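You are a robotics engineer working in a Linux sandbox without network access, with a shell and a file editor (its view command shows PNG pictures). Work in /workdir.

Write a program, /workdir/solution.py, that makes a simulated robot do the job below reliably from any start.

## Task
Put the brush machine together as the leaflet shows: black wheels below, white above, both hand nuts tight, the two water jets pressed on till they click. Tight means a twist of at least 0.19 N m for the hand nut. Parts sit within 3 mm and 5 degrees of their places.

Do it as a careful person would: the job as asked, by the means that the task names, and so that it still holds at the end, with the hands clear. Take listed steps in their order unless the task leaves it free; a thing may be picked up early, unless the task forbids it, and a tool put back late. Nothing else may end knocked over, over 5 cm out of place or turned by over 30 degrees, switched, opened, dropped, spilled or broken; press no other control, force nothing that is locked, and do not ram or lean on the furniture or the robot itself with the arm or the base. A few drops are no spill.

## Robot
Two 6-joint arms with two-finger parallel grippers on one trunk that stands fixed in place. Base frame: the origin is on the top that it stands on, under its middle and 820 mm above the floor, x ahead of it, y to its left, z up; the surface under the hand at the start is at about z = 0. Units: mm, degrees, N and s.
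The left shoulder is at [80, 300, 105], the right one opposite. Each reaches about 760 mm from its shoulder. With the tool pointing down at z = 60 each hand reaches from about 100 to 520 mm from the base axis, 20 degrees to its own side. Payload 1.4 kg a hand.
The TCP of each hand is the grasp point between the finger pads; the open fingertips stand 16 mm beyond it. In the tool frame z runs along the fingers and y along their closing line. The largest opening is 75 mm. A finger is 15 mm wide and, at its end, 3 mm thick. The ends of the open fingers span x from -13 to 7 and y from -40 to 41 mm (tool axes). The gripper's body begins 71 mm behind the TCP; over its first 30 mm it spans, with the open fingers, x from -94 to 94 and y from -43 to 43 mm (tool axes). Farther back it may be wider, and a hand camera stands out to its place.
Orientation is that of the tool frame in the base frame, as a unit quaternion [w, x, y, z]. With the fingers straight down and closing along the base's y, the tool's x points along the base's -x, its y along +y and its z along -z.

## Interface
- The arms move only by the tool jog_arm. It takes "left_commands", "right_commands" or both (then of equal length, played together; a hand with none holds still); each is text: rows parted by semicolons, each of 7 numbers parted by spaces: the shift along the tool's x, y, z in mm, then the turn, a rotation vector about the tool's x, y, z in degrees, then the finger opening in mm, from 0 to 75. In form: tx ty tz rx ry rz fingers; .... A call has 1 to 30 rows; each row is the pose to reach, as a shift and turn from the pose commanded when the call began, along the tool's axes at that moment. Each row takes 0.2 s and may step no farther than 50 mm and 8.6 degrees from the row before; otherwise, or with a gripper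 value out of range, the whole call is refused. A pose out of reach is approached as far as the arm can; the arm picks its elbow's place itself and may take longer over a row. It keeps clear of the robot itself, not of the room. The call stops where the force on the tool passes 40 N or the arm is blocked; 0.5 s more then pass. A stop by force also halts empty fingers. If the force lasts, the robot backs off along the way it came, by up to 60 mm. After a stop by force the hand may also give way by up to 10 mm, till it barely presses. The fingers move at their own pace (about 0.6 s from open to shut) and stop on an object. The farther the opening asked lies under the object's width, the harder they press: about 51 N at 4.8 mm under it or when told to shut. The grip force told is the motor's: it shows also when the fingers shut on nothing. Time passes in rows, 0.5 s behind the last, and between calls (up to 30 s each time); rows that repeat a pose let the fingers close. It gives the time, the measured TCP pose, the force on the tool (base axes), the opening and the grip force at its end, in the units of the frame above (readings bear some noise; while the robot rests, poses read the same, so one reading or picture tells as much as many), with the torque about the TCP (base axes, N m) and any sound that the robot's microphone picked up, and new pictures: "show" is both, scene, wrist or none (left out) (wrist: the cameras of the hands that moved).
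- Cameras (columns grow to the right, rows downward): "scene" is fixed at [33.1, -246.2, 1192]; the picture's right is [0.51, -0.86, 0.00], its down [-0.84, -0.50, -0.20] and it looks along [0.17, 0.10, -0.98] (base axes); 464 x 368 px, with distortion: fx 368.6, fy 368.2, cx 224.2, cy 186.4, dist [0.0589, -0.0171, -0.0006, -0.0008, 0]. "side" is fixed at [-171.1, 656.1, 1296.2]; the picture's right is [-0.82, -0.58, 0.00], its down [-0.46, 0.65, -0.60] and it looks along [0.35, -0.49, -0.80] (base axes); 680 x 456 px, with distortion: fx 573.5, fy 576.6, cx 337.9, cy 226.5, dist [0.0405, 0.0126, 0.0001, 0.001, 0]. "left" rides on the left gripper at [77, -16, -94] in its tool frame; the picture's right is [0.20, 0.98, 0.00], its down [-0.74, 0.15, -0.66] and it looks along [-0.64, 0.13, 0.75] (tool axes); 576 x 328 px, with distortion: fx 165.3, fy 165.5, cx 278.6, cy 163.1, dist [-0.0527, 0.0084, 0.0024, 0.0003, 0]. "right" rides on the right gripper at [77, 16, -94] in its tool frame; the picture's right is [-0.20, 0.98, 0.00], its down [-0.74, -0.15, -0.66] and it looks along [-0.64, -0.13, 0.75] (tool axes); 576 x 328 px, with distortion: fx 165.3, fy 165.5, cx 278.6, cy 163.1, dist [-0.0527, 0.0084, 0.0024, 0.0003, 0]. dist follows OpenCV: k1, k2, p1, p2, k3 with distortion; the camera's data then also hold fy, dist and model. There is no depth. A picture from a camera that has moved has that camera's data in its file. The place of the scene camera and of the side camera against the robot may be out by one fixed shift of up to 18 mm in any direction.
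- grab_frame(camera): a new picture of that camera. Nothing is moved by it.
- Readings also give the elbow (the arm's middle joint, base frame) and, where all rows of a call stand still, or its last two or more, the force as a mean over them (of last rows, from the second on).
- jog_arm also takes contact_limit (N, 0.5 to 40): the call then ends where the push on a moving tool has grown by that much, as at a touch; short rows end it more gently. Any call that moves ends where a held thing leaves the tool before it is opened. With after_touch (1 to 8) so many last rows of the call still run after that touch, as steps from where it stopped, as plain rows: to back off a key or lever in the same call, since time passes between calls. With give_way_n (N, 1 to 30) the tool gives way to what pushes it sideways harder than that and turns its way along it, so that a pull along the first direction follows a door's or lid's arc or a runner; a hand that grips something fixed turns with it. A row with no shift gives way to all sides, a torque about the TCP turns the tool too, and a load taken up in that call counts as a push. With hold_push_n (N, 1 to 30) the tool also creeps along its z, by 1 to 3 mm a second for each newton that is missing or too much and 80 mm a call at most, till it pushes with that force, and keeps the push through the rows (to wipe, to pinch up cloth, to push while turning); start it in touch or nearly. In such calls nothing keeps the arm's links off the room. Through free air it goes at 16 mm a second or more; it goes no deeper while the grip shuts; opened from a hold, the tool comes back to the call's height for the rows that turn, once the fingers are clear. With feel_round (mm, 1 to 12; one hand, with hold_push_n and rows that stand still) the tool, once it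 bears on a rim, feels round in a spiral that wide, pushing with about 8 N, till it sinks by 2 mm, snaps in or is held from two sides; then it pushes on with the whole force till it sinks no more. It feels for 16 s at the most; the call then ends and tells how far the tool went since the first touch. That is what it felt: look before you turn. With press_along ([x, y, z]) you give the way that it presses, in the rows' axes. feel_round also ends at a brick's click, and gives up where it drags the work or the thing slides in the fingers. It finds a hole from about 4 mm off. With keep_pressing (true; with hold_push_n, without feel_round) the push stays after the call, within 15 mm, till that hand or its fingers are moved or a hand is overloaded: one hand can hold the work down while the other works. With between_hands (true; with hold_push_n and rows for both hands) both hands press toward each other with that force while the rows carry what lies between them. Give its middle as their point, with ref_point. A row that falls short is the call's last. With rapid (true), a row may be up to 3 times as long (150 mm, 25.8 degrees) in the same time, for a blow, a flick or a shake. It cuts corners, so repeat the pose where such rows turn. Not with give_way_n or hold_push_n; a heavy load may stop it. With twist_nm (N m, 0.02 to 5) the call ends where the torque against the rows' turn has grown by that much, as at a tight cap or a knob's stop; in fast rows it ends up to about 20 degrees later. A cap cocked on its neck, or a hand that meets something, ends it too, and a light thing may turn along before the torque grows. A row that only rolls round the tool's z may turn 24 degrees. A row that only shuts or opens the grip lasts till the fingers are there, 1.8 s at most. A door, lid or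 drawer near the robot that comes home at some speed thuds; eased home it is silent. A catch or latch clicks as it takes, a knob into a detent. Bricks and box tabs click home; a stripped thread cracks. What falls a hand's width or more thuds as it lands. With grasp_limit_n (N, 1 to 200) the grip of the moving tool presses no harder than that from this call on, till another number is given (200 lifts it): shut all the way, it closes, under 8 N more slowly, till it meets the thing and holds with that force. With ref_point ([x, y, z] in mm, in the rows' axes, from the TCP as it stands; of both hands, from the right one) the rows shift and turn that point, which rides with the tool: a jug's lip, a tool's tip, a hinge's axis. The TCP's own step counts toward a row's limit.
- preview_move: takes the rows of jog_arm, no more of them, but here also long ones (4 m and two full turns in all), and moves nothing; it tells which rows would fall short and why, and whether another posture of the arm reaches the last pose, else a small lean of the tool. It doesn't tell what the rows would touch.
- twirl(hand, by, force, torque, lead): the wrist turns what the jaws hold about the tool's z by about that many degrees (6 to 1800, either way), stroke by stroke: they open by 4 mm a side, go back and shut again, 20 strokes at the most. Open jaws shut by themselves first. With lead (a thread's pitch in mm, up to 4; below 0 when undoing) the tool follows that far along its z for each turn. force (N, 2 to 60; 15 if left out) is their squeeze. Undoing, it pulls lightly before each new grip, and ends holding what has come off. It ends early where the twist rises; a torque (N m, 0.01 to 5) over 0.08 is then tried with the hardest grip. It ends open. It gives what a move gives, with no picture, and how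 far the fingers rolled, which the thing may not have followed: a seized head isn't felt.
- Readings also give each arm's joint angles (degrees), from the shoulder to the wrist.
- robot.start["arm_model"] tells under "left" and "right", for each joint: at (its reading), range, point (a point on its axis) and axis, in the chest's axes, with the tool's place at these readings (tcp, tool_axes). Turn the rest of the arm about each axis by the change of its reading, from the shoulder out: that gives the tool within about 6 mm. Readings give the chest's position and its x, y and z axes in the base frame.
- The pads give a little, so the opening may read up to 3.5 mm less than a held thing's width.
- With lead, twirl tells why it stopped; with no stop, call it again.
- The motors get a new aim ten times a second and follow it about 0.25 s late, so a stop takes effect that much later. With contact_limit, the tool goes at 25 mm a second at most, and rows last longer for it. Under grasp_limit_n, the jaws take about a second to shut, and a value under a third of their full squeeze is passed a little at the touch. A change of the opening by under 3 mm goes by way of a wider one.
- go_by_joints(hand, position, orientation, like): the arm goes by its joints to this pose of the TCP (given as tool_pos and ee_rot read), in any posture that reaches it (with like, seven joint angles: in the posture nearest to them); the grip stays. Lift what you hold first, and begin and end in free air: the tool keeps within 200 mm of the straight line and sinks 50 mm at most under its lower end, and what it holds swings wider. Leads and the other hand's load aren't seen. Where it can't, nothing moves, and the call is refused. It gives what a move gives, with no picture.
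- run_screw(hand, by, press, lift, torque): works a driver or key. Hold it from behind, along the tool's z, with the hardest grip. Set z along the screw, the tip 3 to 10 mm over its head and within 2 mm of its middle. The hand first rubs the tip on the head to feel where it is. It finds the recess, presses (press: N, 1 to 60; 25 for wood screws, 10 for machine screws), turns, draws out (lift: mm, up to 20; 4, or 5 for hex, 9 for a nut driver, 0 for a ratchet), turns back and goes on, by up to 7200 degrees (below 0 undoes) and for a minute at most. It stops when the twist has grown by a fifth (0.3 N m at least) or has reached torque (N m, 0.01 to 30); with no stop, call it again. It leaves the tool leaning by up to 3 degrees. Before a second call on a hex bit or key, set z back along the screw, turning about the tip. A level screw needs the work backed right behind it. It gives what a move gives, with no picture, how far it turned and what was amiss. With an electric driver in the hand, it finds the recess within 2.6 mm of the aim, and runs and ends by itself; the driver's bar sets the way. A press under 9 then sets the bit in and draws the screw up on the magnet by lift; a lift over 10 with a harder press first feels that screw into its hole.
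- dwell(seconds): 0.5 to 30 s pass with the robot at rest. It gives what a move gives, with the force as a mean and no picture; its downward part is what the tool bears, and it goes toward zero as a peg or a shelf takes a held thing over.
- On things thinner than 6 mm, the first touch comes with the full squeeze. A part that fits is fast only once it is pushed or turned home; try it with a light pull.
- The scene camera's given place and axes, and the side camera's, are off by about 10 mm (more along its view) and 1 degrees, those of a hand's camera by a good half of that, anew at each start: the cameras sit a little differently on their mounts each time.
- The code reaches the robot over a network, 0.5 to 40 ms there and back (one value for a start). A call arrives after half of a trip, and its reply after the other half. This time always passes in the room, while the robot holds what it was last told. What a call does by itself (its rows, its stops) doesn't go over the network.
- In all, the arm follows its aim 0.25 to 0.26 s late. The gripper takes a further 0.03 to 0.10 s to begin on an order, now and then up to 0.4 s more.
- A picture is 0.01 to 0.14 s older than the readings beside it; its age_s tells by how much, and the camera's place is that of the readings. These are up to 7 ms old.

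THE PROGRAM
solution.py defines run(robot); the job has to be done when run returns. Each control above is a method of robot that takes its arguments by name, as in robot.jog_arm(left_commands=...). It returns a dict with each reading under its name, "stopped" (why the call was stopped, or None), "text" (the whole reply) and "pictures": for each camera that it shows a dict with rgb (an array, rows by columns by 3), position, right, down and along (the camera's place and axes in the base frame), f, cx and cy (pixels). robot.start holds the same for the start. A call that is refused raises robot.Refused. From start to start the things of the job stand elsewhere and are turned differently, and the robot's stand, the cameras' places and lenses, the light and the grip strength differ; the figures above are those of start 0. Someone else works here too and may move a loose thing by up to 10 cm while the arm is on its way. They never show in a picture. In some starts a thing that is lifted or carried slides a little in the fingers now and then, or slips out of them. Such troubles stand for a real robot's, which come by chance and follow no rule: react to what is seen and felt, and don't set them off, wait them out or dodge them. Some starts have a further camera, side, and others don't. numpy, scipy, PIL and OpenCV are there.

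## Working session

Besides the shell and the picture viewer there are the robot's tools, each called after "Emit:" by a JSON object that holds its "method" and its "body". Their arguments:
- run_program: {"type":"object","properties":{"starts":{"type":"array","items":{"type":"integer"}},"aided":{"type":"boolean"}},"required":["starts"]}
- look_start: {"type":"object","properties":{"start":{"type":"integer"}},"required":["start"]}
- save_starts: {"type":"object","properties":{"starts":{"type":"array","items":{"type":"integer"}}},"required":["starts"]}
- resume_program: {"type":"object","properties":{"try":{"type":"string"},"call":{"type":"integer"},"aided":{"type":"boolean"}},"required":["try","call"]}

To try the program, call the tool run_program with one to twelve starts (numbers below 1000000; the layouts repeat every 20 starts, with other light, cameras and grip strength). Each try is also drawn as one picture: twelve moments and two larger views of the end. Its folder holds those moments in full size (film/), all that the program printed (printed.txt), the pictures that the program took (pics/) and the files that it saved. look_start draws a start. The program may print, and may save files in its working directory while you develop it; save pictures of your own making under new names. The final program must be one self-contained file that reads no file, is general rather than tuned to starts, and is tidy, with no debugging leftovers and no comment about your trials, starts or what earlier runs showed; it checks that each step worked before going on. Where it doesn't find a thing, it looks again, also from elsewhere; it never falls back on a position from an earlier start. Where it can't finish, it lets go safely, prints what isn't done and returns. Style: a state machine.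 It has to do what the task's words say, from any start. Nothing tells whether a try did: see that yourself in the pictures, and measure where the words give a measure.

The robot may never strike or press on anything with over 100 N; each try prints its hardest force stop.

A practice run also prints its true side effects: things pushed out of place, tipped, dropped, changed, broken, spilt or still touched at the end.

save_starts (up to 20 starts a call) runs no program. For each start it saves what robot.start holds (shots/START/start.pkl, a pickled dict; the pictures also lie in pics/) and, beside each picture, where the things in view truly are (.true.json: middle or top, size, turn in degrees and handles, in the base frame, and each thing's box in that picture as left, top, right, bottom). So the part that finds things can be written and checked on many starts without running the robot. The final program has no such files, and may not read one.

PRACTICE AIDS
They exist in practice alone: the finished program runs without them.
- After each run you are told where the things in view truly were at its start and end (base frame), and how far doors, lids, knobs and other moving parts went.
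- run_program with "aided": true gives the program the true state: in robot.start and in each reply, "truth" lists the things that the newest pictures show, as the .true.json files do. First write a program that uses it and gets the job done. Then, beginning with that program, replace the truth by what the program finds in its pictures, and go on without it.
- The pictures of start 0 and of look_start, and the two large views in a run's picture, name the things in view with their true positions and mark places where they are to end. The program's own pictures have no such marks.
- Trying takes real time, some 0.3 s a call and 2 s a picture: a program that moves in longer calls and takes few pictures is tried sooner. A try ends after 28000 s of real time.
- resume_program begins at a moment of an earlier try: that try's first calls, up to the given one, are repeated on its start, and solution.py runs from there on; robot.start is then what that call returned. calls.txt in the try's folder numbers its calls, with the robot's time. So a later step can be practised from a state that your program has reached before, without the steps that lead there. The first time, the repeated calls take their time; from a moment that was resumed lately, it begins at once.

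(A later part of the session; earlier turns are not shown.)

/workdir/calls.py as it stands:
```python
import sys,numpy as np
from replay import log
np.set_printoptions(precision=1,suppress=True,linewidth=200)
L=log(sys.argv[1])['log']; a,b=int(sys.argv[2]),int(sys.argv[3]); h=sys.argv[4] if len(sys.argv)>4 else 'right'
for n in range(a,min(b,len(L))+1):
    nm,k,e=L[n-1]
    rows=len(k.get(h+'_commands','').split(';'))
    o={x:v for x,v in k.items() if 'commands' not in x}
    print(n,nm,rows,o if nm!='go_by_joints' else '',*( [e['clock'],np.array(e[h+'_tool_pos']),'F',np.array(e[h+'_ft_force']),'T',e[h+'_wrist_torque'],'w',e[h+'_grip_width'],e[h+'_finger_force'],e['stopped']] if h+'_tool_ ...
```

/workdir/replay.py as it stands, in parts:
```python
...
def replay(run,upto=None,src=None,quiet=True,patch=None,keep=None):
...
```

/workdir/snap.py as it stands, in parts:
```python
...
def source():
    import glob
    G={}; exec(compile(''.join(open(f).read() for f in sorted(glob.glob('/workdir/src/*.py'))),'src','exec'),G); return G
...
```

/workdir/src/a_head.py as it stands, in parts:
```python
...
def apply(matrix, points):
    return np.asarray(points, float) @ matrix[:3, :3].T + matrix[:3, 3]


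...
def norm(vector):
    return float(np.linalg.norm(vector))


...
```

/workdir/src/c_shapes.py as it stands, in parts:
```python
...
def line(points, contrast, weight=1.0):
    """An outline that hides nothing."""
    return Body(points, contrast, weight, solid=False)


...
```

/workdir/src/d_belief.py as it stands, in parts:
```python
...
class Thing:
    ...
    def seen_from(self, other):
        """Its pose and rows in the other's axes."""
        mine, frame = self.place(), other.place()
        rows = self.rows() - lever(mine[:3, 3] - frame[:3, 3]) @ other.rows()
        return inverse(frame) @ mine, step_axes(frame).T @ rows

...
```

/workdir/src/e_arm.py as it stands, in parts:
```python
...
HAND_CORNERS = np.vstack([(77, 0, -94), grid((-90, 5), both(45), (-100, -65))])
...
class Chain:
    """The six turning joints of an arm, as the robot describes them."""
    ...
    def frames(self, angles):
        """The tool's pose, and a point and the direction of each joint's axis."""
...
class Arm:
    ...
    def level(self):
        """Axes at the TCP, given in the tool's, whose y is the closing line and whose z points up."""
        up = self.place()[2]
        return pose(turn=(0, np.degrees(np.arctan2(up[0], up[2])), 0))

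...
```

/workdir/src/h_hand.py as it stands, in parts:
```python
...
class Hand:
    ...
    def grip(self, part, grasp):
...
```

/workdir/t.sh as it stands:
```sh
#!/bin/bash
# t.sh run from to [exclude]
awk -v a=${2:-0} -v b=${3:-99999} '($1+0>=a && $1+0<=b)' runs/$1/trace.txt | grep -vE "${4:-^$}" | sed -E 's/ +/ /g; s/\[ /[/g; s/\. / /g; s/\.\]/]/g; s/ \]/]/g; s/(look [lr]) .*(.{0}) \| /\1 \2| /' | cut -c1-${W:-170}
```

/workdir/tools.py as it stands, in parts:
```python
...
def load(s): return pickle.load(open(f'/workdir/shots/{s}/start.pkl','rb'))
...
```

```bash
cd /workdir && cat > sl2.py <<'EOF'
"""slide of each held part in the tool's level axes, from the look after the grip to the first looks of the bring"""
import sys,numpy as np
from replay import replay
np.set_printoptions(precision=1,suppress=True,linewidth=200)
def patch(G):
    H=G['Hand']; grip,line=H.grip,H.line_up; st={}
    def g(h,part,grasp):
        grip(h,part,grasp); st['p']=part.seen_from(h.arm.camera)[0]; st['lev']=G['inverse'](h.arm.camera.pose)@h.arm.level(); st['pitch']=180-G['tilt_of'](grasp)
    def l(h,*a):
        line(h,*a); p=h.arm.held.seen_from(h.arm.camera)[0]; L=G['inverse'](st['lev'])
        print(run[2:],h.arm.side[0],h.arm.held.kind.name[:10],'p%.0f'%st['pitch'],G['gap'](L@p,L@st['p']),file=sys.stderr,flush=True)
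    H.grip=g; H.line_up=l
upto=int(sys.argv[1])
for run in sys.argv[2:]: replay(run,upto or None,patch=patch,keep=[])
EOF
export OMP_NUM_THREADS=1; (timeout 550 python3 sl2.py 125 012_start60 012_start63 012_start65 012_start68 012_start69 012_start74 012_start81 012_start82 012_start94 2>&1 | grep splash > tmp/a.txt) & (timeout 550 python3 sl2.py 125 011_start40 011_start42 011_start43 011_start44 011_start49 011_start50 011_start54 011_start61  011_start62 2>&1 | grep splash > tmp/b.txt); wait; cat tmp/a.txt tmp/b.txt
```

```text
2_start60 r splash pan p32 [ 0.8  0.3 -0.3  0.1 -0.5  0.3]
2_start65 r splash pan p32 [ 0.5  0.4 -6.4 -0.  -2.2  0.2]
2_start68 r splash pan p32 [ 0.2  0.3  0.3 -0.  -0.5 -0.1]
2_start69 r splash pan p32 [-0.8 -0.  -0.2 -0.1  0.9  0. ]
2_start74 r splash pan p32 [ 0.5  0.5 -0.1  0.  -0.7  0.1]
2_start81 r splash pan p32 [-1.1 -0.4  0.8 -0.1 -0.2 -0.1]
2_start82 r splash pan p38 [-0.4 -0.1  0.4  0.  -0.1  0.2]
2_start94 r splash pan p32 [ 0.6  0.2 -0.1  0.1 -0.6  0.2]
1_start40 r splash pan p32 [ 0.7  0.2 -0.2  0.1 -0.5  0.2]
1_start42 r splash pan p38 [ 0.  -0.1  0.2 -0.1 -0.1  0.1]
1_start43 r splash pan p32 [-0.1 -0.2  0.3 -0.  -0.1 -0.1]
1_start44 r splash pan p32 [-0.2  0.1  0.1 -0.1 -0.7 -0.2]
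1_start49 r splash pan p32 [ 0.5  0.3 -0.   0.1 -0.5  0.2]
1_start54 r splash pan p32 [ 0.3  0.1 -0.  -0.1 -0.4  0. ]
1_start61 r splash pan p32 [ 0.  -0.   0.4 -0.  -0.3  0.1]
1_start62 r splash pan p38 [ 1.5 -0.   0.3 -0.1 -0.2  0.9]
```

```bash
cd /workdir && W=200 ./t.sh 012_start74 835 965 '!! None|find ' | cut -c1-190
```

```text
835 1858 look r | splgua[-4.7 -2.5 -0.6] y-0.4 macbas[-2.3 -1.1 -0.2] y-0.5
838 1861 look r | macbas[-2.3 -1.2 -0.2] y-0.5
840 1869 settle [-0 -0.4 -0.1 0 0.4 0.1] droop [0.4 -1.1 1.9 -0.5 1.4 -0.1]
841 1870 fingers 0 F[-5.5 1.2 -0.8] w5.4
842 1870 look r | macbas[-2.3 -1.2 -0.2] y-0.5
843 1872 > bring
848 1898 retrace MOVED splgua
848 1898 look l | macbas[-2.3 -1.2 -0.2] y-0.5
849 1898 look l | macbas[-2.3 -1.2 -0.2] y-0.5
850 1898 look r | macbas[-2.3 -1.2 -0.2] y-0.5
852 1907 settle [0.6 0.8 0.4 0.1 -0 0.1] droop [0.4 -3.7 4.1 -0.9 -2.8 -0.1]
853 1907 look l | macbas[-2.3 -1.2 -0.2] y-0.5
854 1907 look r | macbas[-2.3 -1.2 -0.2] y-0.5
856 1916 settle [0.2 -1.4 -1.4 -0.1 0.3 -0] droop [0.2 -2.7 4.3 -1.3 -3 -0]
857 1916 look l | macbas[-2.3 -1.2 -0.2] y-0.5
858 1916 look r | macbas[-2.3 -1.2 -0.2] y-0.5
860 1924 settle [0.1 -0.1 1.6 -0.1 -0.1 -0] droop [-0.2 -1.4 1 -0.8 -2.7 0.1]
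861 1924 look l | macbas[-2.3 -1.2 -0.2] y-0.5
862 1924 look r | macbas[-2.3 -1.2 -0.2] y-0.5
862 1924 > lower
863 1927 lower to 44.7 h 46.6 off [1.8 -0.4 46.6 -0 -6.1 -0.1] F[5.6 3 7] w5.4 T[424 -168 187] y90.0 t6
864 1928 lower to 34.6 h 44.6 off [1.4 0.5 44.6 -0 -4.6 0.3] F[-5 1.5 0.2] w5.4 T[425 -168 186] y90.0 t4
865 1930 lower to 34.6 {'push': 2} h 40.3 off [1.2 0.3 40.3 -0.2 -4.1 0.1] F[-1.2 1 5.6] w5.4 T[425 -169 184] y90.0 t5
866 1931 lower to 40.3 h 40.2 off [0.7 0.3 40.2 -0.3 -3.5 0.1] F[-5.8 -0.1 -5.8] w5.4 T[425 -169 184] y90.0 t4
867 1931 retrace MOVED splgua
867 1931 look l | macbas[-2.3 -1.2 -0.2] y-0.5
868 1931 look r | macbas[-2.3 -1.2 -0.2] y-0.5
870 1939 lower to 37.7 h 41.4 off [-0.7 -8.5 41.4 -1.3 -2.5 -0.4] F[-7.2 0 -4.2] w5.4 T[425 -175 183] y90.0 t4
870 1939 stir to 44.7 (2, 4) h 41.4 off [-0.7 -8.5 41.4 -1.3 -2.5 -0.4] F[-7.2 0 -4.2] w5.4 T[425 -175 183] y90.0 t4
871 1940 lower to 29.4 h 40.4 off [-1.1 -6.6 40.4 -1.4 -1.5 -0.3] F[-6.8 -1.5 -1.3] w5.4 T[427 -175 183] y90.0 t4
872 1942 lower to 29.4 {'push': 2} h 40.0 off [-0.7 -8 40 -1.4 -1.5 -0.4] F[-2.1 0.9 8.3] w5.4 T[427 -175 183] y90.0 t4
873 1943 lower to 40.0 h 40.9 off [-1 -6.8 40.9 -1.3 -1.7 -0.3] F[6.5 -0.1 6.4] w5.4 T[427 -174 183] y90.0 t4
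874 1943 look l | macbas[-2.3 -1.2 -0.2] y-0.5
875 1943 look r | macbas[-2.3 -1.2 -0.2] y-0.5
875 1943 TROUBLE lower: the splash guard has missed its guide
875 1943 > recover
877 1946 lower to 53.0 (0,) h 47.3 off [-0.1 0.4 47.3 -0.5 -3.2 -0.2] F[7.6 -0.3 2.5] w5.4 T[426 -168 189] y90.0 t4
878 1948 lower to 59.3 (0,) h 53.9 off [0.4 0.8 53.9 0.1 -5.7 -0.3] F[8.3 0.2 2.9] w5.4 T[424 -168 195] y89.0 t6
879 1950 lower to 65.0 (0,) h 62.1 off [-1.9 0.2 62.1 0.1 -5.8 -0.2] F[-4.4 -0.4 -4.9] w5.4 T[421 -169 203] y89.0 t6
879 1950 > bring
883 1953 retrace MOVED splgua
883 1953 look l | macbas[-2.3 -1.1 -0.2] y-0.5
884 1953 look l | macbas[-2.3 -1.1 -0.2] y-0.5
885 1953 look r | macbas[-2.3 -1.1 -0.2] y-0.5
887 1962 settle [-0.7 -0.7 1 -0.2 0.2 -0.1] droop [0.1 -2.4 0.7 2.1 -0.6 0.9]
888 1962 look l | macbas[-2.3 -1.1 -0.2] y-0.5
889 1962 look r | macbas[-2.3 -1.1 -0.2] y-0.5
891 1971 settle [-0.2 -0.2 -0.9 0 0.2 -0.1] droop [0.3 -2.8 2 0.7 -2 0.4]
892 1971 look l | macbas[-2.3 -1.1 -0.2] y-0.5
893 1971 look r | macbas[-2.3 -1.1 -0.2] y-0.5
893 1971 > lower
894 1974 lower to 42.6 h 50.0 off [0.5 -1.3 50 -0.2 -3 0] F[-7.6 0.3 -4] w5.4 T[425 -167 189] y90.0 t3
895 1975 lower to 42.6 {'push': 2} h 49.5 off [0.7 -1.8 49.5 -0.3 -3 -0] F[1.5 1 8.8] w5.4 T[425 -167 189] y90.0 t3
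896 1976 lower to 49.5 h 50.4 off [0.8 -0.4 50.4 -0.2 -4.2 -0.5] F[6.3 -1.2 6.2] w5.4 T[425 -167 189] y90.0 t4
897 1976 look l | macbas[-2.3 -1.1 -0.2] y-0.5
898 1976 look r | macbas[-2.3 -1.1 -0.2] y-0.5
900 1984 lower to 45.9 h 47.3 off [-0.3 -6.9 47.3 -1.4 -2.4 -0.3] F[-8.4 0.4 -4.1] w5.4 T[425 -172 187] y90.0 t3
900 1984 stir to 50.0 (2, 4) h 47.3 off [-0.3 -6.9 47.3 -1.4 -2.4 -0.3] F[-8.4 0.4 -4.1] w5.4 T[425 -172 187] y90.0 t3
901 1986 lower to 35.3 h 46.8 off [-1.1 -6.8 46.8 -1.5 -1.7 -0.3] F[-7.3 -0.4 1.2] w5.4 T[426 -172 187] y90.0 t2
902 1987 lower to 35.3 {'push': 2} h 46.4 off [-0.3 -7.2 46.4 -1.6 -1.8 -0.4] F[-7.8 0.4 5.9] w5.4 T[426 -172 187] y90.0 t2
903 1988 lower to 46.4 h 47.3 off [-0.1 -6.3 47.3 -1.5 -2 -0.3] F[6.8 0.1 6.6] w5.4 T[426 -172 187] y90.0 t2
904 1988 look l | macbas[-2.3 -1.1 -0.2] y-0.5
905 1988 look r | macbas[-2.3 -1.1 -0.2] y-0.5
907 1996 lower to 41.5 h 44.4 off [1.4 -17.2 44.4 -3.3 -2.6 -1.3] F[5.9 -0.2 7.5] w5.4 T[427 -181 184] y89.0 t4
907 1996 stir to 47.2 (3.5, 5.5) h 44.4 off [1.4 -17.2 44.4 -3.3 -2.6 -1.3] F[5.9 -0.2 7.5] w5.4 T[427 -181 184] y89.0 t4
908 1998 lower to 32.4 h 43.9 off [1.2 -16.5 43.9 -3.4 -2 -1.2] F[-6.4 -0.2 0.8] w5.4 T[428 -180 183] y89.0 t4
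909 2000 lower to 32.4 {'push': 2} h 43.4 off [1.1 -16.2 43.4 -3.4 -2 -1.1] F[0.3 0.1 10.9] w5.4 T[428 -180 183] y89.0 t4
910 2001 lower to 43.4 h 44.5 off [1.3 -13.7 44.5 -3.2 -2.3 -0.8] F[5.4 -0.6 4.6] w5.4 T[428 -178 184] y89.0 t4
911 2001 look l | macbas[-2.3 -1.1 -0.2] y-0.5
912 2001 look r | macbas[-2.3 -1.1 -0.2] y-0.5
912 2001 TROUBLE lower: the splash guard has missed its guide
912 2001 > recover
914 2005 lower to 56.3 (0,) h 45.8 off [1.4 -12.8 45.8 -2.9 -3.3 -0.8] F[8.7 -0.9 2.5] w5.4 T[427 -177 184] y89.0 t4
915 2007 lower to 56.3 (-4,) h 62.5 off [5.6 9.4 62.5 2.2 -5.8 0.5] F[-0.3 -0.3 -4.2] w5.4 T[428 -159 201] y91.0 t6
915 2007 > bring
919 2010 look l | macbas[-2.3 -1.2 -0.2] y-0.5
920 2010 look l | macbas[-2.3 -1.2 -0.2] y-0.5
921 2010 look r | macbas[-2.3 -1.2 -0.2] y-0.5
923 2019 settle [0.5 -1.3 -0.9 -0 -0 -0] droop [0.4 -2.7 2.2 0.2 -1.9 0.5]
924 2019 look l | macbas[-2.3 -1.2 -0.2] y-0.5
925 2019 look r | macbas[-2.3 -1.2 -0.2] y-0.5
927 2028 settle [0.1 0.8 -1.1 0 0.1 0.1] droop [0.4 -2.1 4.2 -2.3 -3 0.7]
928 2028 look l | macbas[-2.3 -1.2 -0.2] y-0.5
929 2028 look r | macbas[-2.3 -1.2 -0.2] y-0.5
931 2036 settle [0.2 -0 -1.1 -0.1 0.2 -0.1] droop [0.7 -1.6 5.3 -3.7 -2.6 1.9]
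932 2036 look l | macbas[-2.3 -1.2 -0.2] y-0.5
933 2036 look r | macbas[-2.3 -1.2 -0.2] y-0.5
933 2036 > lower
934 2039 lower to 42.3 h 49.6 off [-1.6 -1.6 49.6 -0.3 -2.5 0.2] F[-7.9 1.3 -3.5] w5.4 T[424 -168 189] y90.0 t2
935 2040 lower to 42.3 {'push': 2} h 49.0 off [-0.3 -1.6 49 -0.3 -2.5 -0.3] F[2 0.1 7.9] w5.4 T[425 -168 189] y90.0 t2
936 2041 lower to 49.0 h 50.2 off [-0.9 -1 50.2 -0.2 -3.7 -0] F[7.4 -0.3 5.1] w5.4 T[424 -168 189] y90.0 t3
937 2041 look l | macbas[-2.3 -1.2 -0.2] y-0.5
938 2041 look r | macbas[-2.3 -1.2 -0.2] y-0.5
940 2049 lower to 45.6 h 49.1 off [-0.8 -3.4 49.1 -0.6 -2.1 -0.2] F[-9.1 -0.6 -6.6] w5.4 T[425 -169 189] y90.0 t2
940 2049 stir to 49.7 (2, 4) h 49.1 off [-0.8 -3.4 49.1 -0.6 -2.1 -0.2] F[-9.1 -0.6 -6.6] w5.4 T[425 -169 189] y90.0 t2
941 2050 lower to 37.1 h 49.0 off [-0.7 -2.3 49 -0.5 -2.7 -0.3] F[5.6 -0.1 9.5] w5.4 T[425 -169 189] y90.0 t2
942 2052 lower to 37.1 {'push': 2} h 48.3 off [-0.1 -3.8 48.3 -0.6 -2.7 -0.5] F[3.1 1.8 12.9] w5.4 T[425 -169 189] y90.0 t3
943 2053 lower to 48.3 h 50.8 off [-2.8 -2.1 50.8 -0.4 -2.1 0.2] F[-7.8 0.5 -5.7] w5.4 T[423 -169 190] y90.0 t2
944 2053 look l | macbas[-2.3 -1.2 -0.2] y-0.5
945 2053 look r | macbas[-2.3 -1.2 -0.2] y-0.5
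947 2060 lower to 49.9 h 50.7 off [-1.2 -1.5 50.7 -0 -3.5 -0] F[-0.2 0 -0.6] w5.4 T[423 -168 190] y90.0 t3
947 2060 stir to 51.0 (3.5, 5.5) h 50.7 off [-1.2 -1.5 50.7 -0 -3.5 -0] F[-0.2 0 -0.6] w5.4 T[423 -168 190] y90.0 t3
948 2062 lower to 38.7 h 50.2 off [-0.5 -1.6 50.2 -0.1 -3.4 -0.1] F[-2.8 0 3.5] w5.4 T[424 -168 190] y90.0 t3
949 2063 lower to 38.7 {'push': 2} h 48.8 off [-0.6 -2.1 48.8 -0.6 -3.3 0.1] F[-3.6 0 5.7] w5.4 T[424 -168 189] y90.0 t3
950 2065 lower to 48.8 h 51.9 off [-1.8 -2.5 51.9 -0.5 -2 -0.1] F[-8.9 0.3 -6.2] w5.4 T[424 -168 191] y90.0 t2
951 2065 look l | macbas[-2.3 -1.2 -0.2] y-0.5
952 2065 look r | macbas[-2.3 -1.2 -0.2] y-0.5
954 2072 lower to 44.2 h 46.4 off [-1.5 -11 46.4 -2 -1.9 -0.7] F[-5.5 -0.6 -2.6] w5.4 T[425 -175 186] y89.0 t3
954 2072 stir to 51.7 (2, 4) h 46.4 off [-1.5 -11 46.4 -2 -1.9 -0.7] F[-5.5 -0.6 -2.6] w5.4 T[425 -175 186] y89.0 t3
955 2074 lower to 34.4 h 46.2 off [-1.4 -9.1 46.2 -2 -1.6 -0.4] F[-5.1 -0.6 2.3] w5.4 T[426 -175 186] y89.0 t2
956 2075 lower to 34.4 {'push': 2} h 45.6 off [-0.9 -10.5 45.6 -2.1 -1.6 -0.5] F[-1.2 1.8 8.3] w5.4 T[426 -175 186] y89.0 t2
957 2077 lower to 45.6 h 46.7 off [-0.7 -7.3 46.7 -1.9 -2.1 -0.6] F[6.4 -1.3 5.9] w5.4 T[426 -173 186] y89.0 t3
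958 2077 look l | macbas[-2.3 -1.2 -0.2] y-0.5
959 2077 look r | macbas[-2.3 -1.2 -0.2] y-0.5
959 2077 TROUBLE lower: the splash guard has missed its guide
959 2077 > recover
961 2080 lower to 58.5 (0,) h 54.5 off [2 -0.4 54.5 -0.3 -4 0.2] F[6.7 0.6 3] w5.4 T[427 -167 193] y90.0 t4
962 2082 lower to 65.0 (0,) h 59.7 off [-0 0.9 59.7 -0 -5.4 0.2] F[4.9 -1.3 1.2] w5.4 T[423 -166 198] y90.0 t5
963 2083 lower to 65.0 (0,) h 59.8 off [0.6 -0.6 59.8 0 -5.8 -0] F[6.5 0.3 2.8] w5.4 T[423 -166 198] y90.0 t5
964 2084 lower to 65.0 (-4,) h 72.6 off [0.7 5.9 72.6 1.6 -7.4 0.4] F[-0.6 -0.7 -4.3] w5.4 T[422 -162 211] y90.0 t7
964 2084 > bring
```

```bash
cd /workdir && for f in runs/01[12]*/trace.txt; do echo "== $(dirname $f | cut -c6-)"; awk '/ plan splgua/{on=1} on&&/> lower/{l=1;n=0} l&&/ (lower|stir) to/{n++; if(n<=4||$3=="stir") print} /> (recover|release)/{l=0} on&&/TROUBLE lower/{print}' $f | sed -E 's/ +/ /g; s/\[ /[/g; s/\. / /g; s/\.\]/]/g; s/ \]/]/g; s/ w[0-9.]+//; s/F\[[^]]*\]//' | cut -d' ' -f1,3- | head -7; done 2>&1 | cut -c1-130
```

```text
== 011_start40
900 lower to 40.9 h 46.1 off [-0.5 -2.1 46.1 -0.2 -0.9 -0]  T[426 -167 186] y90.0 t1
901 lower to 40.9 {'push': 2} h 42.3 off [-0.1 -1.3 42.3 -0.3 -0.4 0.1]  T[428 -167 182] y90.0 t0
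902 lower to 30.3 h 26.3 off [0.8 -1.4 26.3 -0.3 0.2 -0.1]  T[429 -166 166] y90.0 t0
903 lower to 14.3 h 11.4 off [0.1 -0.3 11.4 -0.3 0.1 -0.1]  T[429 -166 151] y90.0 t0
== 011_start42
== 011_start43
938 lower to 43.1 h 44.7 off [0.4 -1.6 44.7 -0.2 -3.1 0.1]  T[425 -167 184] y90.0 t3
939 lower to 32.7 h 33.2 off [0.5 -0.9 33.2 -0.2 -1.5 -0]  T[427 -166 172] y90.0 t2
940 lower to 21.2 h 21.8 off [0.2 0.3 21.8 -0.3 -0.3 0.1]  T[428 -166 161] y90.0 t0
941 lower to 9.8 h 6.0 off [0.4 -1.3 6 -0.2 0.3 -0.2]  T[428 -167 145] y90.0 t0
== 011_start44
902 lower to 39.3 h 49.4 off [1.7 0.2 49.4 -0.2 -2.8 0.1]  T[427 -167 189] y90.0 t3
903 lower to 39.3 {'push': 2} h 47.3 off [1.9 -0.1 47.3 -0.3 -2.6 0.1]  T[427 -167 188] y90.0 t3
904 lower to 47.3 h 48.3 off [1.8 0.9 48.3 -0.2 -2.9 0.2]  T[427 -167 188] y90.0 t3
908 lower to 41.6 h 47.1 off [0.6 -0.5 47.1 -0.3 -1.9 -0.2]  T[426 -167 188] y90.0 t3
908 stir to 47.6 (2, 4) h 47.1 off [0.6 -0.5 47.1 -0.3 -1.9 -0.2]  T[426 -167 188] y90.0 t3
915 stir to 44.3 (3.5, 5.5) h 37.9 off [0.7 -8.8 37.9 -1.9 -0.9 -0.3]  T[428 -175 181] y90.0 t5
920 TROUBLE lower: the splash guard has missed its guide
== 011_start45
== 011_start48
== 011_start49
829 lower to 41.5 h 36.7 off [0.6 -0.6 36.7 -0.2 0.8 -0.2]  T[429 -167 175] y90.0 t1
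830 lower to 24.7 h 20.1 off [-0.2 -0.1 20.1 -0.3 1.1 -0.2]  T[429 -167 159] y90.0 t1
831 lower to 8.1 h 4.4 off [-0.3 -0.9 4.4 -0.3 1.3 -0.2]  T[429 -167 143] y90.0 t2
832 lower to -1.0 h 0.5 off [0 -0.2 0.5 0.1 0.2 -0.2]  T[428 -167 140] y90.0 t0
== 011_start50
918 lower to 44.9 h 46.6 off [-1.2 -0.3 46.6 -0.2 -3 -0]  T[424 -167 186] y90.0 t4
919 lower to 34.6 h 35.6 off [-1 -0.5 35.6 -0.1 -1.2 0]  T[426 -167 175] y90.0 t2
920 lower to 23.6 h 24.4 off [-0.8 0 24.4 -0.2 -0.1 -0]  T[428 -167 164] y90.0 t1
921 lower to 12.4 h 12.4 off [-0.7 -0.2 12.4 -0.3 0.2 0]  T[428 -167 152] y90.0 t1
== 011_start54
== 011_start61
== 011_start62
== 012_start60
840 lower to 41.5 h 45.4 off [1.5 -1.2 45.3 -0.1 -0.9 0.1]  T[428 -167 185] y90.0 t1
841 lower to 41.5 {'push': 2} h 42.1 off [0.2 -0.4 42.1 -0.2 -0.2 -0.2]  T[427 -167 182] y90.0 t0
842 lower to 30.1 h 28.0 off [1 -1.8 28 -0.3 0.3 -0.1]  T[428 -167 167] y90.0 t1
843 lower to 16.0 h 14.3 off [0.7 -0.6 14.3 -0.3 0.5 -0.2]  T[429 -167 153] y90.0 t1
== 012_start63
864 lower to 42.4 h 45.3 off [1.3 -0.8 45.3 0.1 -4.4 0]  T[424 -166 184] y90.0 t4
865 lower to 33.3 h 36.2 off [1.2 -0.4 36.2 -0.1 -2.4 -0.2]  T[426 -165 175] y90.0 t2
866 lower to 24.2 h 27.1 off [1.4 -1 27.1 -0 -0.7 0]  T[428 -167 166] y90.0 t0
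867 lower to 15.1 h 16.4 off [1 -0.6 16.4 0 -0.3 -0.1]  T[428 -166 155] y90.0 t0
== 012_start64
839 lower to 43.2 h 40.9 off [0.2 0.5 40.9 0.2 -1.7 -0]  T[427 -167 180] y90.0 t2
840 lower to 28.9 h 31.7 off [0.6 -0.8 31.7 -0 -0.8 -0.1]  T[428 -167 171] y90.0 t1
841 lower to 19.7 h 19.8 off [0.7 -1.3 19.8 -0.2 -0.3 -0.1]  T[429 -167 159] y90.0 t0
842 lower to 7.8 h 5.1 off [0 -0.4 5.1 -0.3 0.1 0]  T[429 -167 144] y90.0 t0
== 012_start65
878 lower to 44.0 h 46.3 off [0.2 -0.9 46.3 -0.1 -6.3 0.2]  T[422 -167 185] y90.0 t6
879 lower to 34.3 h 37.7 off [0.7 0.2 37.7 -0.1 -5.4 -0.1]  T[424 -166 177] y90.0 t5
880 lower to 34.3 {'push': 2} h 34.0 off [0.8 -0.9 34 -0.2 -5.1 0]  T[424 -167 173] y90.0 t5
881 lower to 22.0 h 25.6 off [0.6 -1.1 25.6 -0.2 -3.5 -0.1]  T[425 -167 165] y90.0 t3
== 012_start68
834 lower to 42.9 h 45.5 off [1.1 -0.7 45.5 0 -4.1 0.2]  T[424 -167 185] y90.0 t4
835 lower to 33.5 h 37.0 off [1.4 -0.4 37 -0.3 -2.3 -0]  T[426 -166 177] y90.0 t2
836 lower to 33.5 {'push': 2} h 32.4 off [1 -1 32.4 -0.4 -1.7 -0.1]  T[426 -166 172] y90.0 t2
837 lower to 20.4 h 24.2 off [1.1 -1.1 24.2 -0.2 -0.6 -0]  T[427 -167 164] y90.0 t0
== 012_start69
886 lower to 40.7 h 40.4 off [-0.1 -0.6 40.4 -0.1 0 0]  T[428 -167 180] y90.0 t0
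887 lower to 28.4 h 24.1 off [-0.1 -0.4 24.1 -0.4 1 -0]  T[429 -167 163] y90.0 t1
888 lower to 12.1 h 7.1 off [0 -0.8 7.1 -0.3 1 -0.1]  T[429 -167 146] y90.0 t1
889 lower to -1.0 h -0.2 off [-0.3 1 -0.2 0 0.2 0.1]  T[428 -166 140] y90.0 t0
== 012_start70
== 012_start74
863 lower to 44.7 h 46.6 off [1.8 -0.4 46.6 -0 -6.1 -0.1]  T[424 -168 187] y90.0 t6
864 lower to 34.6 h 44.6 off [1.4 0.5 44.6 -0 -4.6 0.3]  T[425 -168 186] y90.0 t4
865 lower to 34.6 {'push': 2} h 40.3 off [1.2 0.3 40.3 -0.2 -4.1 0.1]  T[425 -169 184] y90.0 t5
866 lower to 40.3 h 40.2 off [0.7 0.3 40.2 -0.3 -3.5 0.1]  T[425 -169 184] y90.0 t4
870 stir to 44.7 (2, 4) h 41.4 off [-0.7 -8.5 41.4 -1.3 -2.5 -0.4]  T[425 -175 183] y90.0 t4
875 TROUBLE lower: the splash guard has missed its guide
894 lower to 42.6 h 50.0 off [0.5 -1.3 50 -0.2 -3 0]  T[425 -167 189] y90.0 t3
== 012_start81
857 lower to 44.4 h 49.1 off [-0.2 -1.4 49.1 -0.2 -4.5 0.3]  T[422 -167 189] y90.0 t4
858 lower to 44.4 {'push': 2} h 48.8 off [-0 -0.5 48.8 -0.2 -4.4 0]  T[423 -167 189] y90.0 t4
859 lower to 48.8 h 50.4 off [-1.2 -1.6 50.4 -0.2 -4.2 -0.2]  T[421 -168 190] y90.0 t4
863 lower to 49.9 h 52.8 off [0.6 -1.3 52.8 -0 -4.6 0.1]  T[423 -167 193] y90.0 t4
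863 stir to 49.7 (2, 4) h 52.8 off [0.6 -1.3 52.8 -0 -4.6 0.1]  T[423 -167 193] y90.0 t4
== 012_start82
873 lower to 42.1 h 43.8 off [1.4 -0.6 43.8 -0.2 -7.6 -0.1]  T[420 -165 183] y90.0 t8
874 lower to 31.8 h 33.7 off [2 -0.2 33.7 -0.3 -6.7 -0.3]  T[422 -165 173] y90.0 t7
875 lower to 21.7 h 30.4 off [2.4 -0.1 30.4 -0.1 -5.2 -0.3]  T[424 -165 169] y90.0 t5
876 lower to 21.7 {'push': 2} h 28.6 off [2.4 0.7 28.6 -0.1 -5.1 -0.2]  T[424 -165 168] y90.0 t5
881 stir to 28.7 (2, 4) h 23.4 off [1.4 -2 23.4 -0.2 -3.9 -0.4]  T[425 -167 163] y90.0 t4
888 stir to 17.5 (3.5, 5.5) h 2.4 off [2.6 -1.6 2.4 -0.7 -1.4 -0.2]  T[427 -167 142] y90.0 t1
== 012_start94
858 lower to 40.8 h 42.4 off [0.5 -1.8 42.4 -0.1 -4 -0.2]  T[424 -167 182] y90.0 t4
859 lower to 30.4 h 32.8 off [0.6 -1.2 32.8 -0.3 -2.2 -0.2]  T[426 -166 172] y90.0 t2
860 lower to 20.8 h 22.0 off [0.4 -2.1 22 -0.3 -0.4 -0.1]  T[427 -167 161] y90.0 t1
861 lower to 10.0 h 8.9 off [0.4 -1.2 8.9 -0.2 0.2 -0.2]  T[428 -167 148] y90.0 t0
```

```bash
cd /workdir && W=260 ./t.sh 012_start69 200 235 'find '; echo; W=200 ./t.sh 012_start64 305 335 '!! None'; echo; W=200 ./t.sh 012_start94 200 235 '!! None'
```

```text
200 422 lower to 8.4 h 3.4 off [-0.2 -0.3 3.4 0.3 0.1 0.1] F[5.4 -10.5 3] w16.7 T[278 -198 109] y160.0 t0
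201 422 look l | watjet[-1.1 -4 -0.7] macbas[-1.6 -2.2 -0.2] y-0.1
201 422 > press
202 424 !! None {'heard': 'snap'}
202 424 lower to 2.0 (7,) h -1.5 off [1.4 0.6 -1.5 0 -0.1 0.1] F[3.4 -8 8.3] w16.7 T[278 -198 105] y160.0 t0
203 425 lower to -1.0 h -1.2 off [-0.9 -1.2 -1.2 -0.2 0.1 -0.1] F[-1 4.7 -4.5] w16.7 T[278 -199 105] y160.0 t0
203 425 > release
204 426 fingers 34.0 F[-1.2 2.7 -2.6] w33.8
206 429 > verify
207 429 look l | macbas[-1.6 -2.3 -0.2] y-0.1
207 429 > choose
207 429 plan blawhe left direct True at [323.6 401.1 12.1] head 0 pitch 44 q [-29 -18 145 17 70 -21]
207 429 > pick
209 442 !! None {'left hand out of reach, approached as far as the arm can': "row 2 (row 2: the arm would meet the robot's body; short by 10.0 mm and 2.0 degrees)"}
209 442 TROUBLE pick: the left arm was stopped: left hand out of reach, approached as far as the arm can
209 442 > recover
211 443 fingers 52.0 F[3.1 -0.4 3.3] w51.8
212 443 !! None {'left hand out of reach, approached as far as the arm can': "row 1 (row 1: the arm would meet the robot's body; short by 12.0 mm and 0.0 degrees)"}
212 443 TROUBLE recover: the left arm was stopped: left hand out of reach, approached as far as the arm can
212 443 > recover
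212 443 > choose
212 443 plan blawhe left direct True at [323.6 401.1 12.1] head 0 pitch 44 q [-28 -19 145 17 70 -21]
212 443 > pick
216 458 settle [-1 -0.5 -1.4 -0 -0 -0.1] droop [-0.4 2 9 -10 -5.8 -4.1]
217 458 look l | blawhe[-3 -1 0]
220 461 look l | 
223 473 settle [-0.1 -0.4 0.1 -0.1 -0.1 0.1] droop [-0.6 2.7 9 -10 -6.4 -4]
224 474 fingers 0 F[0.4 0.1 0.7] w34.8
225 474 look l | blawhe[-3.1 -2.1 -0.1]
226 476 > bring
229 485 look l | blawhe[-2.6 -2 0.4] t1.3/1 macbas[-1.6 -2.1 -0.2] y-0.1
232 494 settle [-2 4.2 6.7 -0 -0.4 0.7] droop [-0.2 -2.8 4.5 -2.2 -0.2 -2.4]
233 494 look l | blawhe[-1.5 -1.8 -0.9] t0.4/1 macbas[-1.6 -2.1 -0.2] y-0.1
235 502 settle [-1.2 -1.5 0 -0.1 0.2 0] droop [-0.2 -0.8 0.3 -0.2 -0.6 -0.9]

306 666 look r | blawhe[-1.8 -2.3 -0.2] t0.4/1 macbas[-1.8 -1.3 -0.2] y-0.4
308 674 settle [0.2 0.6 -0.1 -0.2 0.2 0.2] droop [1.3 1.3 -0.4 2.1 1 0.2]
309 674 look r | blawhe[-1.9 -2.1 -0.6] macbas[-1.8 -1.3 -0.2] y-0.4
309 674 > lower
310 676 lower to 103.2 h 103.1 off [0.3 -0.9 103.1 -0 0.2 -0] F[3.3 2.6 3.5] w33.3 T[354 -241 222] y178.0 t0
311 678 lower to 91.1 h 90.5 off [0.8 -0 90.5 -0.1 0.2 0] F[4 -1.5 3.9] w33.3 T[355 -242 209] y178.0 t0
312 680 lower to 78.5 h 78.0 off [0.6 0 78 -0.1 0.1 0.1] F[3 2.2 4.4] w33.3 T[354 -241 197] y178.0 t0
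313 682 lower to 66.0 h 65.9 off [0.5 -0.3 65.9 -0 0.2 -0] F[3.2 1.5 2.7] w33.3 T[354 -241 185] y178.0 t0
314 683 lower to 53.9 h 53.8 off [0.6 -0.7 53.8 -0.2 0.2 -0.1] F[3.6 1.3 2.9] w33.3 T[354 -241 173] y178.0 t0
315 685 lower to 41.8 h 42.1 off [0.5 -0 42.1 -0 0.2 0.1] F[3.7 1.4 2.6] w33.3 T[354 -241 161] y178.0 t0
316 687 lower to 30.1 h 29.7 off [0.2 0.9 29.7 -0.1 0.1 0.2] F[4.6 -0.2 2.5] w33.2 T[354 -241 149] y178.0 t0
317 688 lower to 17.7 h 17.4 off [0.4 -1.1 17.4 0.2 0.3 -0.2] F[2.8 1.7 2.8] w33.2 T[354 -242 137] y178.0 t0
318 690 lower to 5.4 h 5.5 off [0.5 0 5.5 0.2 0.1 0] F[3.9 -1.7 2.5] w33.2 T[355 -242 125] y178.0 t0
319 692 lower to -1.0 h -0.2 off [0.7 0.2 -0.2 0.3 -0.1 0] F[3.8 -1.3 2.7] w33.2 T[355 -242 119] y178.0 t0
320 692 look r | blawhe[-1.8 -1.3 -0.6] macbas[-1.8 -1.3 -0.2] y-0.4
320 692 > release
321 693 fingers 52.0 F[3.4 -1.4 1.9] w52.2
323 696 > verify
324 696 look r | macbas[-1.8 -1.3 -0.2] y-0.4
324 696 TROUBLE verify: the black wheel is not on its seat
324 696 > recover
326 698 fingers 52.0 F[0.3 0.6 2.1] w52.2
328 700 > choose
328 700 > search
330 704 look r | macbas[-1.8 -1.3 -0.2] y-0.4
330 704 > verify
331 704 look r | macbas[-1.8 -1.3 -0.2] y-0.4
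331 704 > choose
331 704 plan sparin left direct True at [246.3 401.5 12.3] head -30 pitch 44 q [-54 -17 144 47 46 -85]
331 704 > pick
335 721 settle [-0.3 -0.3 0.1 0 0.2 -0.2] droop [0.9 -1.6 0.8 2.3 1.2 -1.4]

202 420 settle [-0.6 -0 -1 -0.2 0.2 0] droop [-0.3 0.3 3 0.6 -0.7 -0.2]
203 420 look l | blawhe[-0.6 2.3 -0.1]
206 422 look l | 
208 430 settle [-0.1 -1 -0.4 -0.1 0.2 -0.2] droop [-0.7 0.9 2.3 0.5 -1.8 0.1]
209 432 fingers 0 F[0.8 0.5 0] w34.2
210 432 look l | blawhe[-0.1 1.5 0.1]
211 435 !! stopped in row 6 (left hand): the held thing left the tool; the commanded pose is now the measured one {}
211 435 TROUBLE pick: the left arm was stopped: stopped in row 6 (left hand): the held thing left the tool; the commanded pose is now the measured one
211 435 > recover
213 437 fingers 52.0 F[-0.1 0.8 0] w52.0
214 438 fingers 52.0 F[-0.6 -0.6 -0.6] w52.0
216 440 > choose
216 440 > search
218 443 look l | 
218 443 find black wheel [321.8 389.7 12] [-0.2 1.7 -0.1]
218 443 look l | 
218 443 > choose
218 443 plan blawhe left direct True at [322.1 389.9 11.2] head 45 pitch 44 q [-6 -21 145 20 117 26]
218 443 > pick
220 456 settle [-0.2 -0.1 0.1 0 -0.1 0.1] droop [-0.6 0.3 2.7 0.3 -1.5 0.5]
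221 456 look l | blawhe[-0.3 1.7 0.1]
224 458 look l | 
225 462 settle [-0.4 -0.9 -0.5 0.1 0.1 -0.1] droop [0.5 0 3.5 0.3 -0.9 0.6]
226 464 fingers 0 F[-0.9 -0.5 -0.5] w34.1
227 464 look l | blawhe[-0.1 0.5 0.4]
228 466 > bring
230 473 look l | blawhe[-2.6 0.7 -1] t0.6/1 macbas[-3 -0.8 -0.1] y-0.4
232 482 settle [1.3 -0.6 -1.2 0.1 0 -0] droop [-0.1 6.8 1.3 1.2 -0.6 -0.7]
233 482 look l | blawhe[-2.8 0.1 -0.9] macbas[-3 -0.8 -0.1] y-0.4
235 490 settle [-0.1 0.2 0 0.1 -0.1 0] droop [-0 6.8 2.2 0.6 0.6 -0.9]
```

```bash
cd /workdir && grep -c "meet the robot" runs/01*/trace.txt | grep -v ':0'; cat body.py; timeout 100 python3 calls.py 012_start69 207 226 left
```

```text
runs/011_start54/trace.txt:1
runs/012_start69/trace.txt:2
import glob,pickle,os
from snap import *
G=source(); globals().update({k:v for k,v in G.items() if not k.startswith('__')}); np.set_printoptions(precision=0,suppress=True,linewidth=200)
KEY=grid((-90,5),both(45),(-100,-65)); rec=[]
for f in sorted(glob.glob('runs/00[6-9]*')+glob.glob('runs/01*')):
    if not os.path.exists(f+'/log.pkl'): continue
    D=pickle.load(open(f+'/log.pkl','rb'))
    for n,(nm,k,e) in enumerate(D['log']):
        for h,sy in (('left',300),('right',-300)):
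            if nm=='jog_arm' and h+'_commands' in k and h+'_tool_pos' in e:
                w,x,y,z=e[h+'_ee_rot']; T=pose(e[h+'_tool_pos'],Rotation.from_quat([x,y,z,w]).as_rotvec(degrees=True))
                P=apply(T,np.vstack([KEY,CAMERA_SPOT]))-(60,sy,0); P[:,2]=np.maximum(P[:,2]-110,0); d=np.linalg.norm(P,axis=1)
                msg=[v for kk,v in e.items() if 'reach' in kk]
                if msg: print(f,n+1,h,d[:8].min().round(),d[8].round(),msg[0][:90])
                else: rec.append((d[:8].min(),d[8]))
rec=np.array(rec); print(np.sort(rec[:,0])[:20],np.sort(rec[:,1])[:20])
207 grab_frame 1 {'camera': 'left'}
208 jog_arm 30 {} 440.6 [276.2 350.4  91. ] F [ 1.7 -1.2  2.9] T [-0.01, 0.1, 0.1] w 51.8 0.0 None
209 jog_arm 11 {} 441.6 [265.2 363.5  80.4] F [ 2.  -0.7  4.3] T [-0.05, 0.12, 0.09] w 51.8 0.0 None
210 go_by_joints 1 
211 jog_arm 2 {} 442.6 [265.6 363.4  80.7] F [ 3.1 -0.4  3.3] T [-0.03, 0.11, 0.06] w 51.8 0.2 None
212 jog_arm 5 {} 443.3 [265.6 363.4  80.6] F [ 3.2 -0.2  2.2] T [-0.04, 0.11, 0.06] w 51.8 0.1 None
213 go_by_joints 1 
214 jog_arm 10 {} 450.3 [321.3 394.9  70.8] F [-4.5 -1.2 -2. ] T [-0.06, 0.04, -0.1] w 51.8 0.0 None
215 jog_arm 17 {} 454.2 [321.7 393.6  65.7] F [-1.7 -0.4 -1.1] T [0.01, -0.04, 0.01] w 51.8 0.0 None
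216 jog_arm 17 {} 458.2 [321.7 395.   67.8] F [ 0.7 -0.9 -0.4] T [-0.04, 0.02, 0.04] w 51.8 0.2 None
217 grab_frame 1 {'camera': 'left'}
218 jog_arm 4 {} 459.6 [324.8 395.8  57.4] F [-0.7  0.7  2.4] T [-0.03, 0.07, 0.02] w 51.8 0.2 None
219 jog_arm 4 {} 461.0 [323.1 399.   45.2] F [ 1.3 -1.1  3.8] T [-0.04, 0.12, 0.06] w 51.8 0.0 None
220 grab_frame 1 {'camera': 'left'}
221 jog_arm 17 {} 465.0 [324.1 396.3  44.1] F [-0.8 -1.  -0.5] T [0.02, -0.04, 0.02] w 51.8 0.0 None
222 jog_arm 17 {} 468.9 [322.3 397.5  42.9] F [-0.4  0.8 -1. ] T [-0.01, 0.0, -0.01] w 51.8 0.1 None
223 jog_arm 17 {} 472.9 [322.9 396.2  43.9] F [ 0.2 -0.3  0.4] T [-0.01, 0.06, 0.01] w 51.8 0.0 None
224 jog_arm 2 {} 474.0 [323.  396.1  44. ] F [0.4 0.1 0.7] T [-0.01, 0.05, -0.02] w 34.8 50.0 None
225 grab_frame 1 {'camera': 'left'}
226 jog_arm 6 {} 475.9 [321.6 395.5  76.2] F [ 0.1 -0.4 -3.6] T [0.01, -0.08, -0.01] w 34.8 50.3 None
```

```bash
cd /workdir && cat > body2.py <<'EOF'
import glob,pickle,os
from snap import *
G=source(); globals().update({k:v for k,v in G.items() if not k.startswith('__')}); np.set_printoptions(precision=0,suppress=True,linewidth=200)
rec=[]
for f in sorted(glob.glob('runs/01[12]*')):
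    if not os.path.exists(f+'/log.pkl'): continue
    D=pickle.load(open(f+'/log.pkl','rb')); ch={h:Chain(D['start'],h) for h in ('left','right')}
    for n,(nm,k,e) in enumerate(D['log']):
        if 'refused' in e: print(f,n+1,nm,e['refused'][:150])
        for h in ch:
            if nm=='jog_arm' and h+'_commands' in k and h+'_tool_pos' in e:
                q=np.array(e[h+'_joint angles'])[ch[h].turning]; tool,points,_=ch[h].frames(q)
                c,u=apply(tool,HAND_CORNERS)-points[1],points[2]-points[1]
                ap=np.linalg.norm(c-np.outer(np.clip(c@u/(u@u),0,1),u),axis=1)
                P=apply(tool,HAND_CORNERS)-points[0]*(1,1,0); rad=np.linalg.norm(P[:,:2],axis=1)
                msg=[v for kk,v in e.items() if 'reach' in kk]
                if msg: print(f,n+1,h,q,ap,rad,P[:,2],msg[0][:90])
                else: rec.append((ap[0],ap[1:].min(),rad.min(),q[2]))
rec=np.array(rec); print(ch['left'].limits,ch['left'].points); [print(np.sort(rec[:,i])[:25]) for i in range(3)]; print(np.sort(rec[:,3])[-20:])
EOF
OMP_NUM_THREADS=1 timeout 500 python3 body2.py
```

```text
runs/011_start49 648 right [ 28.  -2.  90.  58.  65. -39.] [258. 372. 390. 319. 340. 323. 339. 260. 279.] [273. 383. 402. 330. 352. 337. 353. 274. 293.] [243. 360. 334. 354. 327. 298. 272. 291. 265.] row 1 (row 1: the arm can't take that pose from this posture; short by 0.0 mm and 3.0 degr
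runs/011_start54 297 left [ 19. -26. 143.  83. 131. 111.] [111. 176. 174. 102. 106. 141. 136.  60.  48.] [127. 169. 176.  87. 101. 159. 155.  71.  65.] [ 80. 197. 172. 205. 180. 131. 106. 138. 114.] row 6 (row 6: the arm would meet the robot's body; short by 4.0 mm and 0.0 degrees)
runs/012_start60 847 right [ 13.  22.  75.  75.  56. 108.] [329. 245. 261. 327. 341. 262. 281. 338. 353.] [437. 333. 339. 420. 424. 365. 374. 446. 453.] [320. 231. 202. 228. 200. 285. 256. 282. 254.] row 1 (row 1: the arm can't take that pose from this posture; short by 0.0 mm and 3.0 degr
runs/012_start69 209 left [-30. -48. 153.  31.  68. -23.] [ 89. 203. 215. 227. 238. 115. 136. 154. 170.] [107. 189. 215. 218. 241. 127. 153. 168. 189.] [ 85. 213. 190. 215. 192. 142. 119. 144. 121.] row 2 (row 2: the arm would meet the robot's body; short by 10.0 mm and 2.0 degrees)
runs/012_start69 210 go_by_joints it found no way there; nothing moved
runs/012_start69 212 left [-30. -48. 153.  31.  68. -23.] [ 90. 202. 215. 227. 238. 115. 136. 154. 170.] [107. 189. 215. 218. 241. 127. 153. 168. 189.] [ 85. 213. 190. 215. 192. 142. 119. 143. 120.] row 1 (row 1: the arm would meet the robot's body; short by 12.0 mm and 0.0 degrees)
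runs/012_start69 213 go_by_joints it found no way there; nothing moved
[[-148.  173.]
 [ -88.  118.]
 [   2.  175.]
 [ -88.   88.]
 [   2.  178.]
 [-118.  118.]] [[ 60. 300.  64.]
 [ 80. 300. 105.]
 [190. 299. 345.]
 [442. 297. 352.]
 [481. 296. 278.]
 [442. 296. 242.]]
[ 88.  89.  89.  89.  89.  90.  91.  91.  91.  92.  92.  92.  93.  94.  97. 102. 105. 105. 107. 107. 107. 108. 109. 110. 110.]
[100. 100. 100. 101. 101. 101. 101. 102. 102. 102. 103. 103. 104. 105. 106. 107. 107. 107. 108. 108. 108. 108. 108. 109. 109.]
[ 55.  55.  56.  57.  61.  61.  61.  62.  75.  79.  95.  95.  95.  97.  99.  99. 100. 101. 101. 101. 103. 104. 105. 107. 109.]
[146. 146. 146. 146. 146. 146. 147. 147. 147. 147. 147. 147. 147. 148. 148. 149. 153. 160. 160. 160.]
```

```bash
cd /workdir && sed -i 's/else: rec.append((ap\[0\]/elif ap[0]<100: print("  ok",f[5:],n+1,h,q,ap[0].round(),rad[0].round(),P[0,2].round())\n                else: rec.append((ap[0]/' body2.py && OMP_NUM_THREADS=1 timeout 500 python3 body2.py | grep ' ok'; ls shots | tr '\n' ' '
```

```text
  ok 011_start42 200 left [-23. -56. 160.  22.  82.  -4.] 89.0 101.0 68.0
  ok 011_start43 150 left [ 30. -23. 119.  73.  88.  -2.] 97.0 79.0 216.0
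  ok 011_start62 215 left [-22. -56. 160.  22.  85.  -2.] 89.0 101.0 67.0
  ok 012_start69 208 left [-25. -45. 149.  32.  69. -21.] 93.0 113.0 98.0
  ok 012_start69 211 left [-30. -48. 153.  31.  68. -23.] 90.0 107.0 85.0
  ok 012_start70 168 right [ 17. -24. 116.  80.  88.  -4.] 92.0 62.0 236.0
  ok 012_start70 181 right [-17. -24. 116.  79.  89.  -2.] 91.0 61.0 235.0
  ok 012_start70 203 left [ 20. -26. 116.  80.  91.  -0.] 91.0 56.0 237.0
  ok 012_start70 209 left [-17. -27. 116.  80.  92.   0.] 89.0 55.0 235.0
  ok 012_start70 240 right [ 16. -24. 116.  80.  88.  -5.] 92.0 61.0 237.0
  ok 012_start70 252 right [-17. -25. 116.  80.  89.  -1.] 92.0 61.0 237.0
  ok 012_start70 273 left [ 20. -26. 116.  79.  91.  -0.] 91.0 57.0 236.0
  ok 012_start70 279 left [-17. -27. 116.  80.  92.   0.] 89.0 55.0 235.0
  ok 012_start74 184 left [ 17. -22. 119.  74.  90.  -4.] 94.0 75.0 217.0
  ok 012_start82 213 left [-23. -57. 160.  23.  83.  -4.] 88.0 100.0 68.0
0 1 10 11 12 13 14 15 17 18 19 2 3 4 5 7 8 9 
```

```bash
cd /workdir && timeout 100 python3 calls.py 012_start74 893 896 right; timeout 200 python3 replay.py 012_start74 897,898,904,905 "scale=2,raw=1,cols=2"
```

```text
893 grab_frame 1 {'camera': 'right'}
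894 jog_arm 6 {} 1973.8 [425.  -85.9 254.5] F [-7.6  0.3 -4. ] T [-0.56, -0.03, -0.14] w 5.4 53.1 None
895 jog_arm 4 {} 1975.2 [425.2 -85.4 253.6] F [1.5 1.  8.8] T [-1.2, 0.12, -0.12] w 5.4 53.1 None
896 jog_arm 3 {} 1976.3 [423.1 -83.8 254.7] F [ 6.3 -1.2  6.2] T [-0.52, 0.09, -0.02] w 5.4 53.1 None
```

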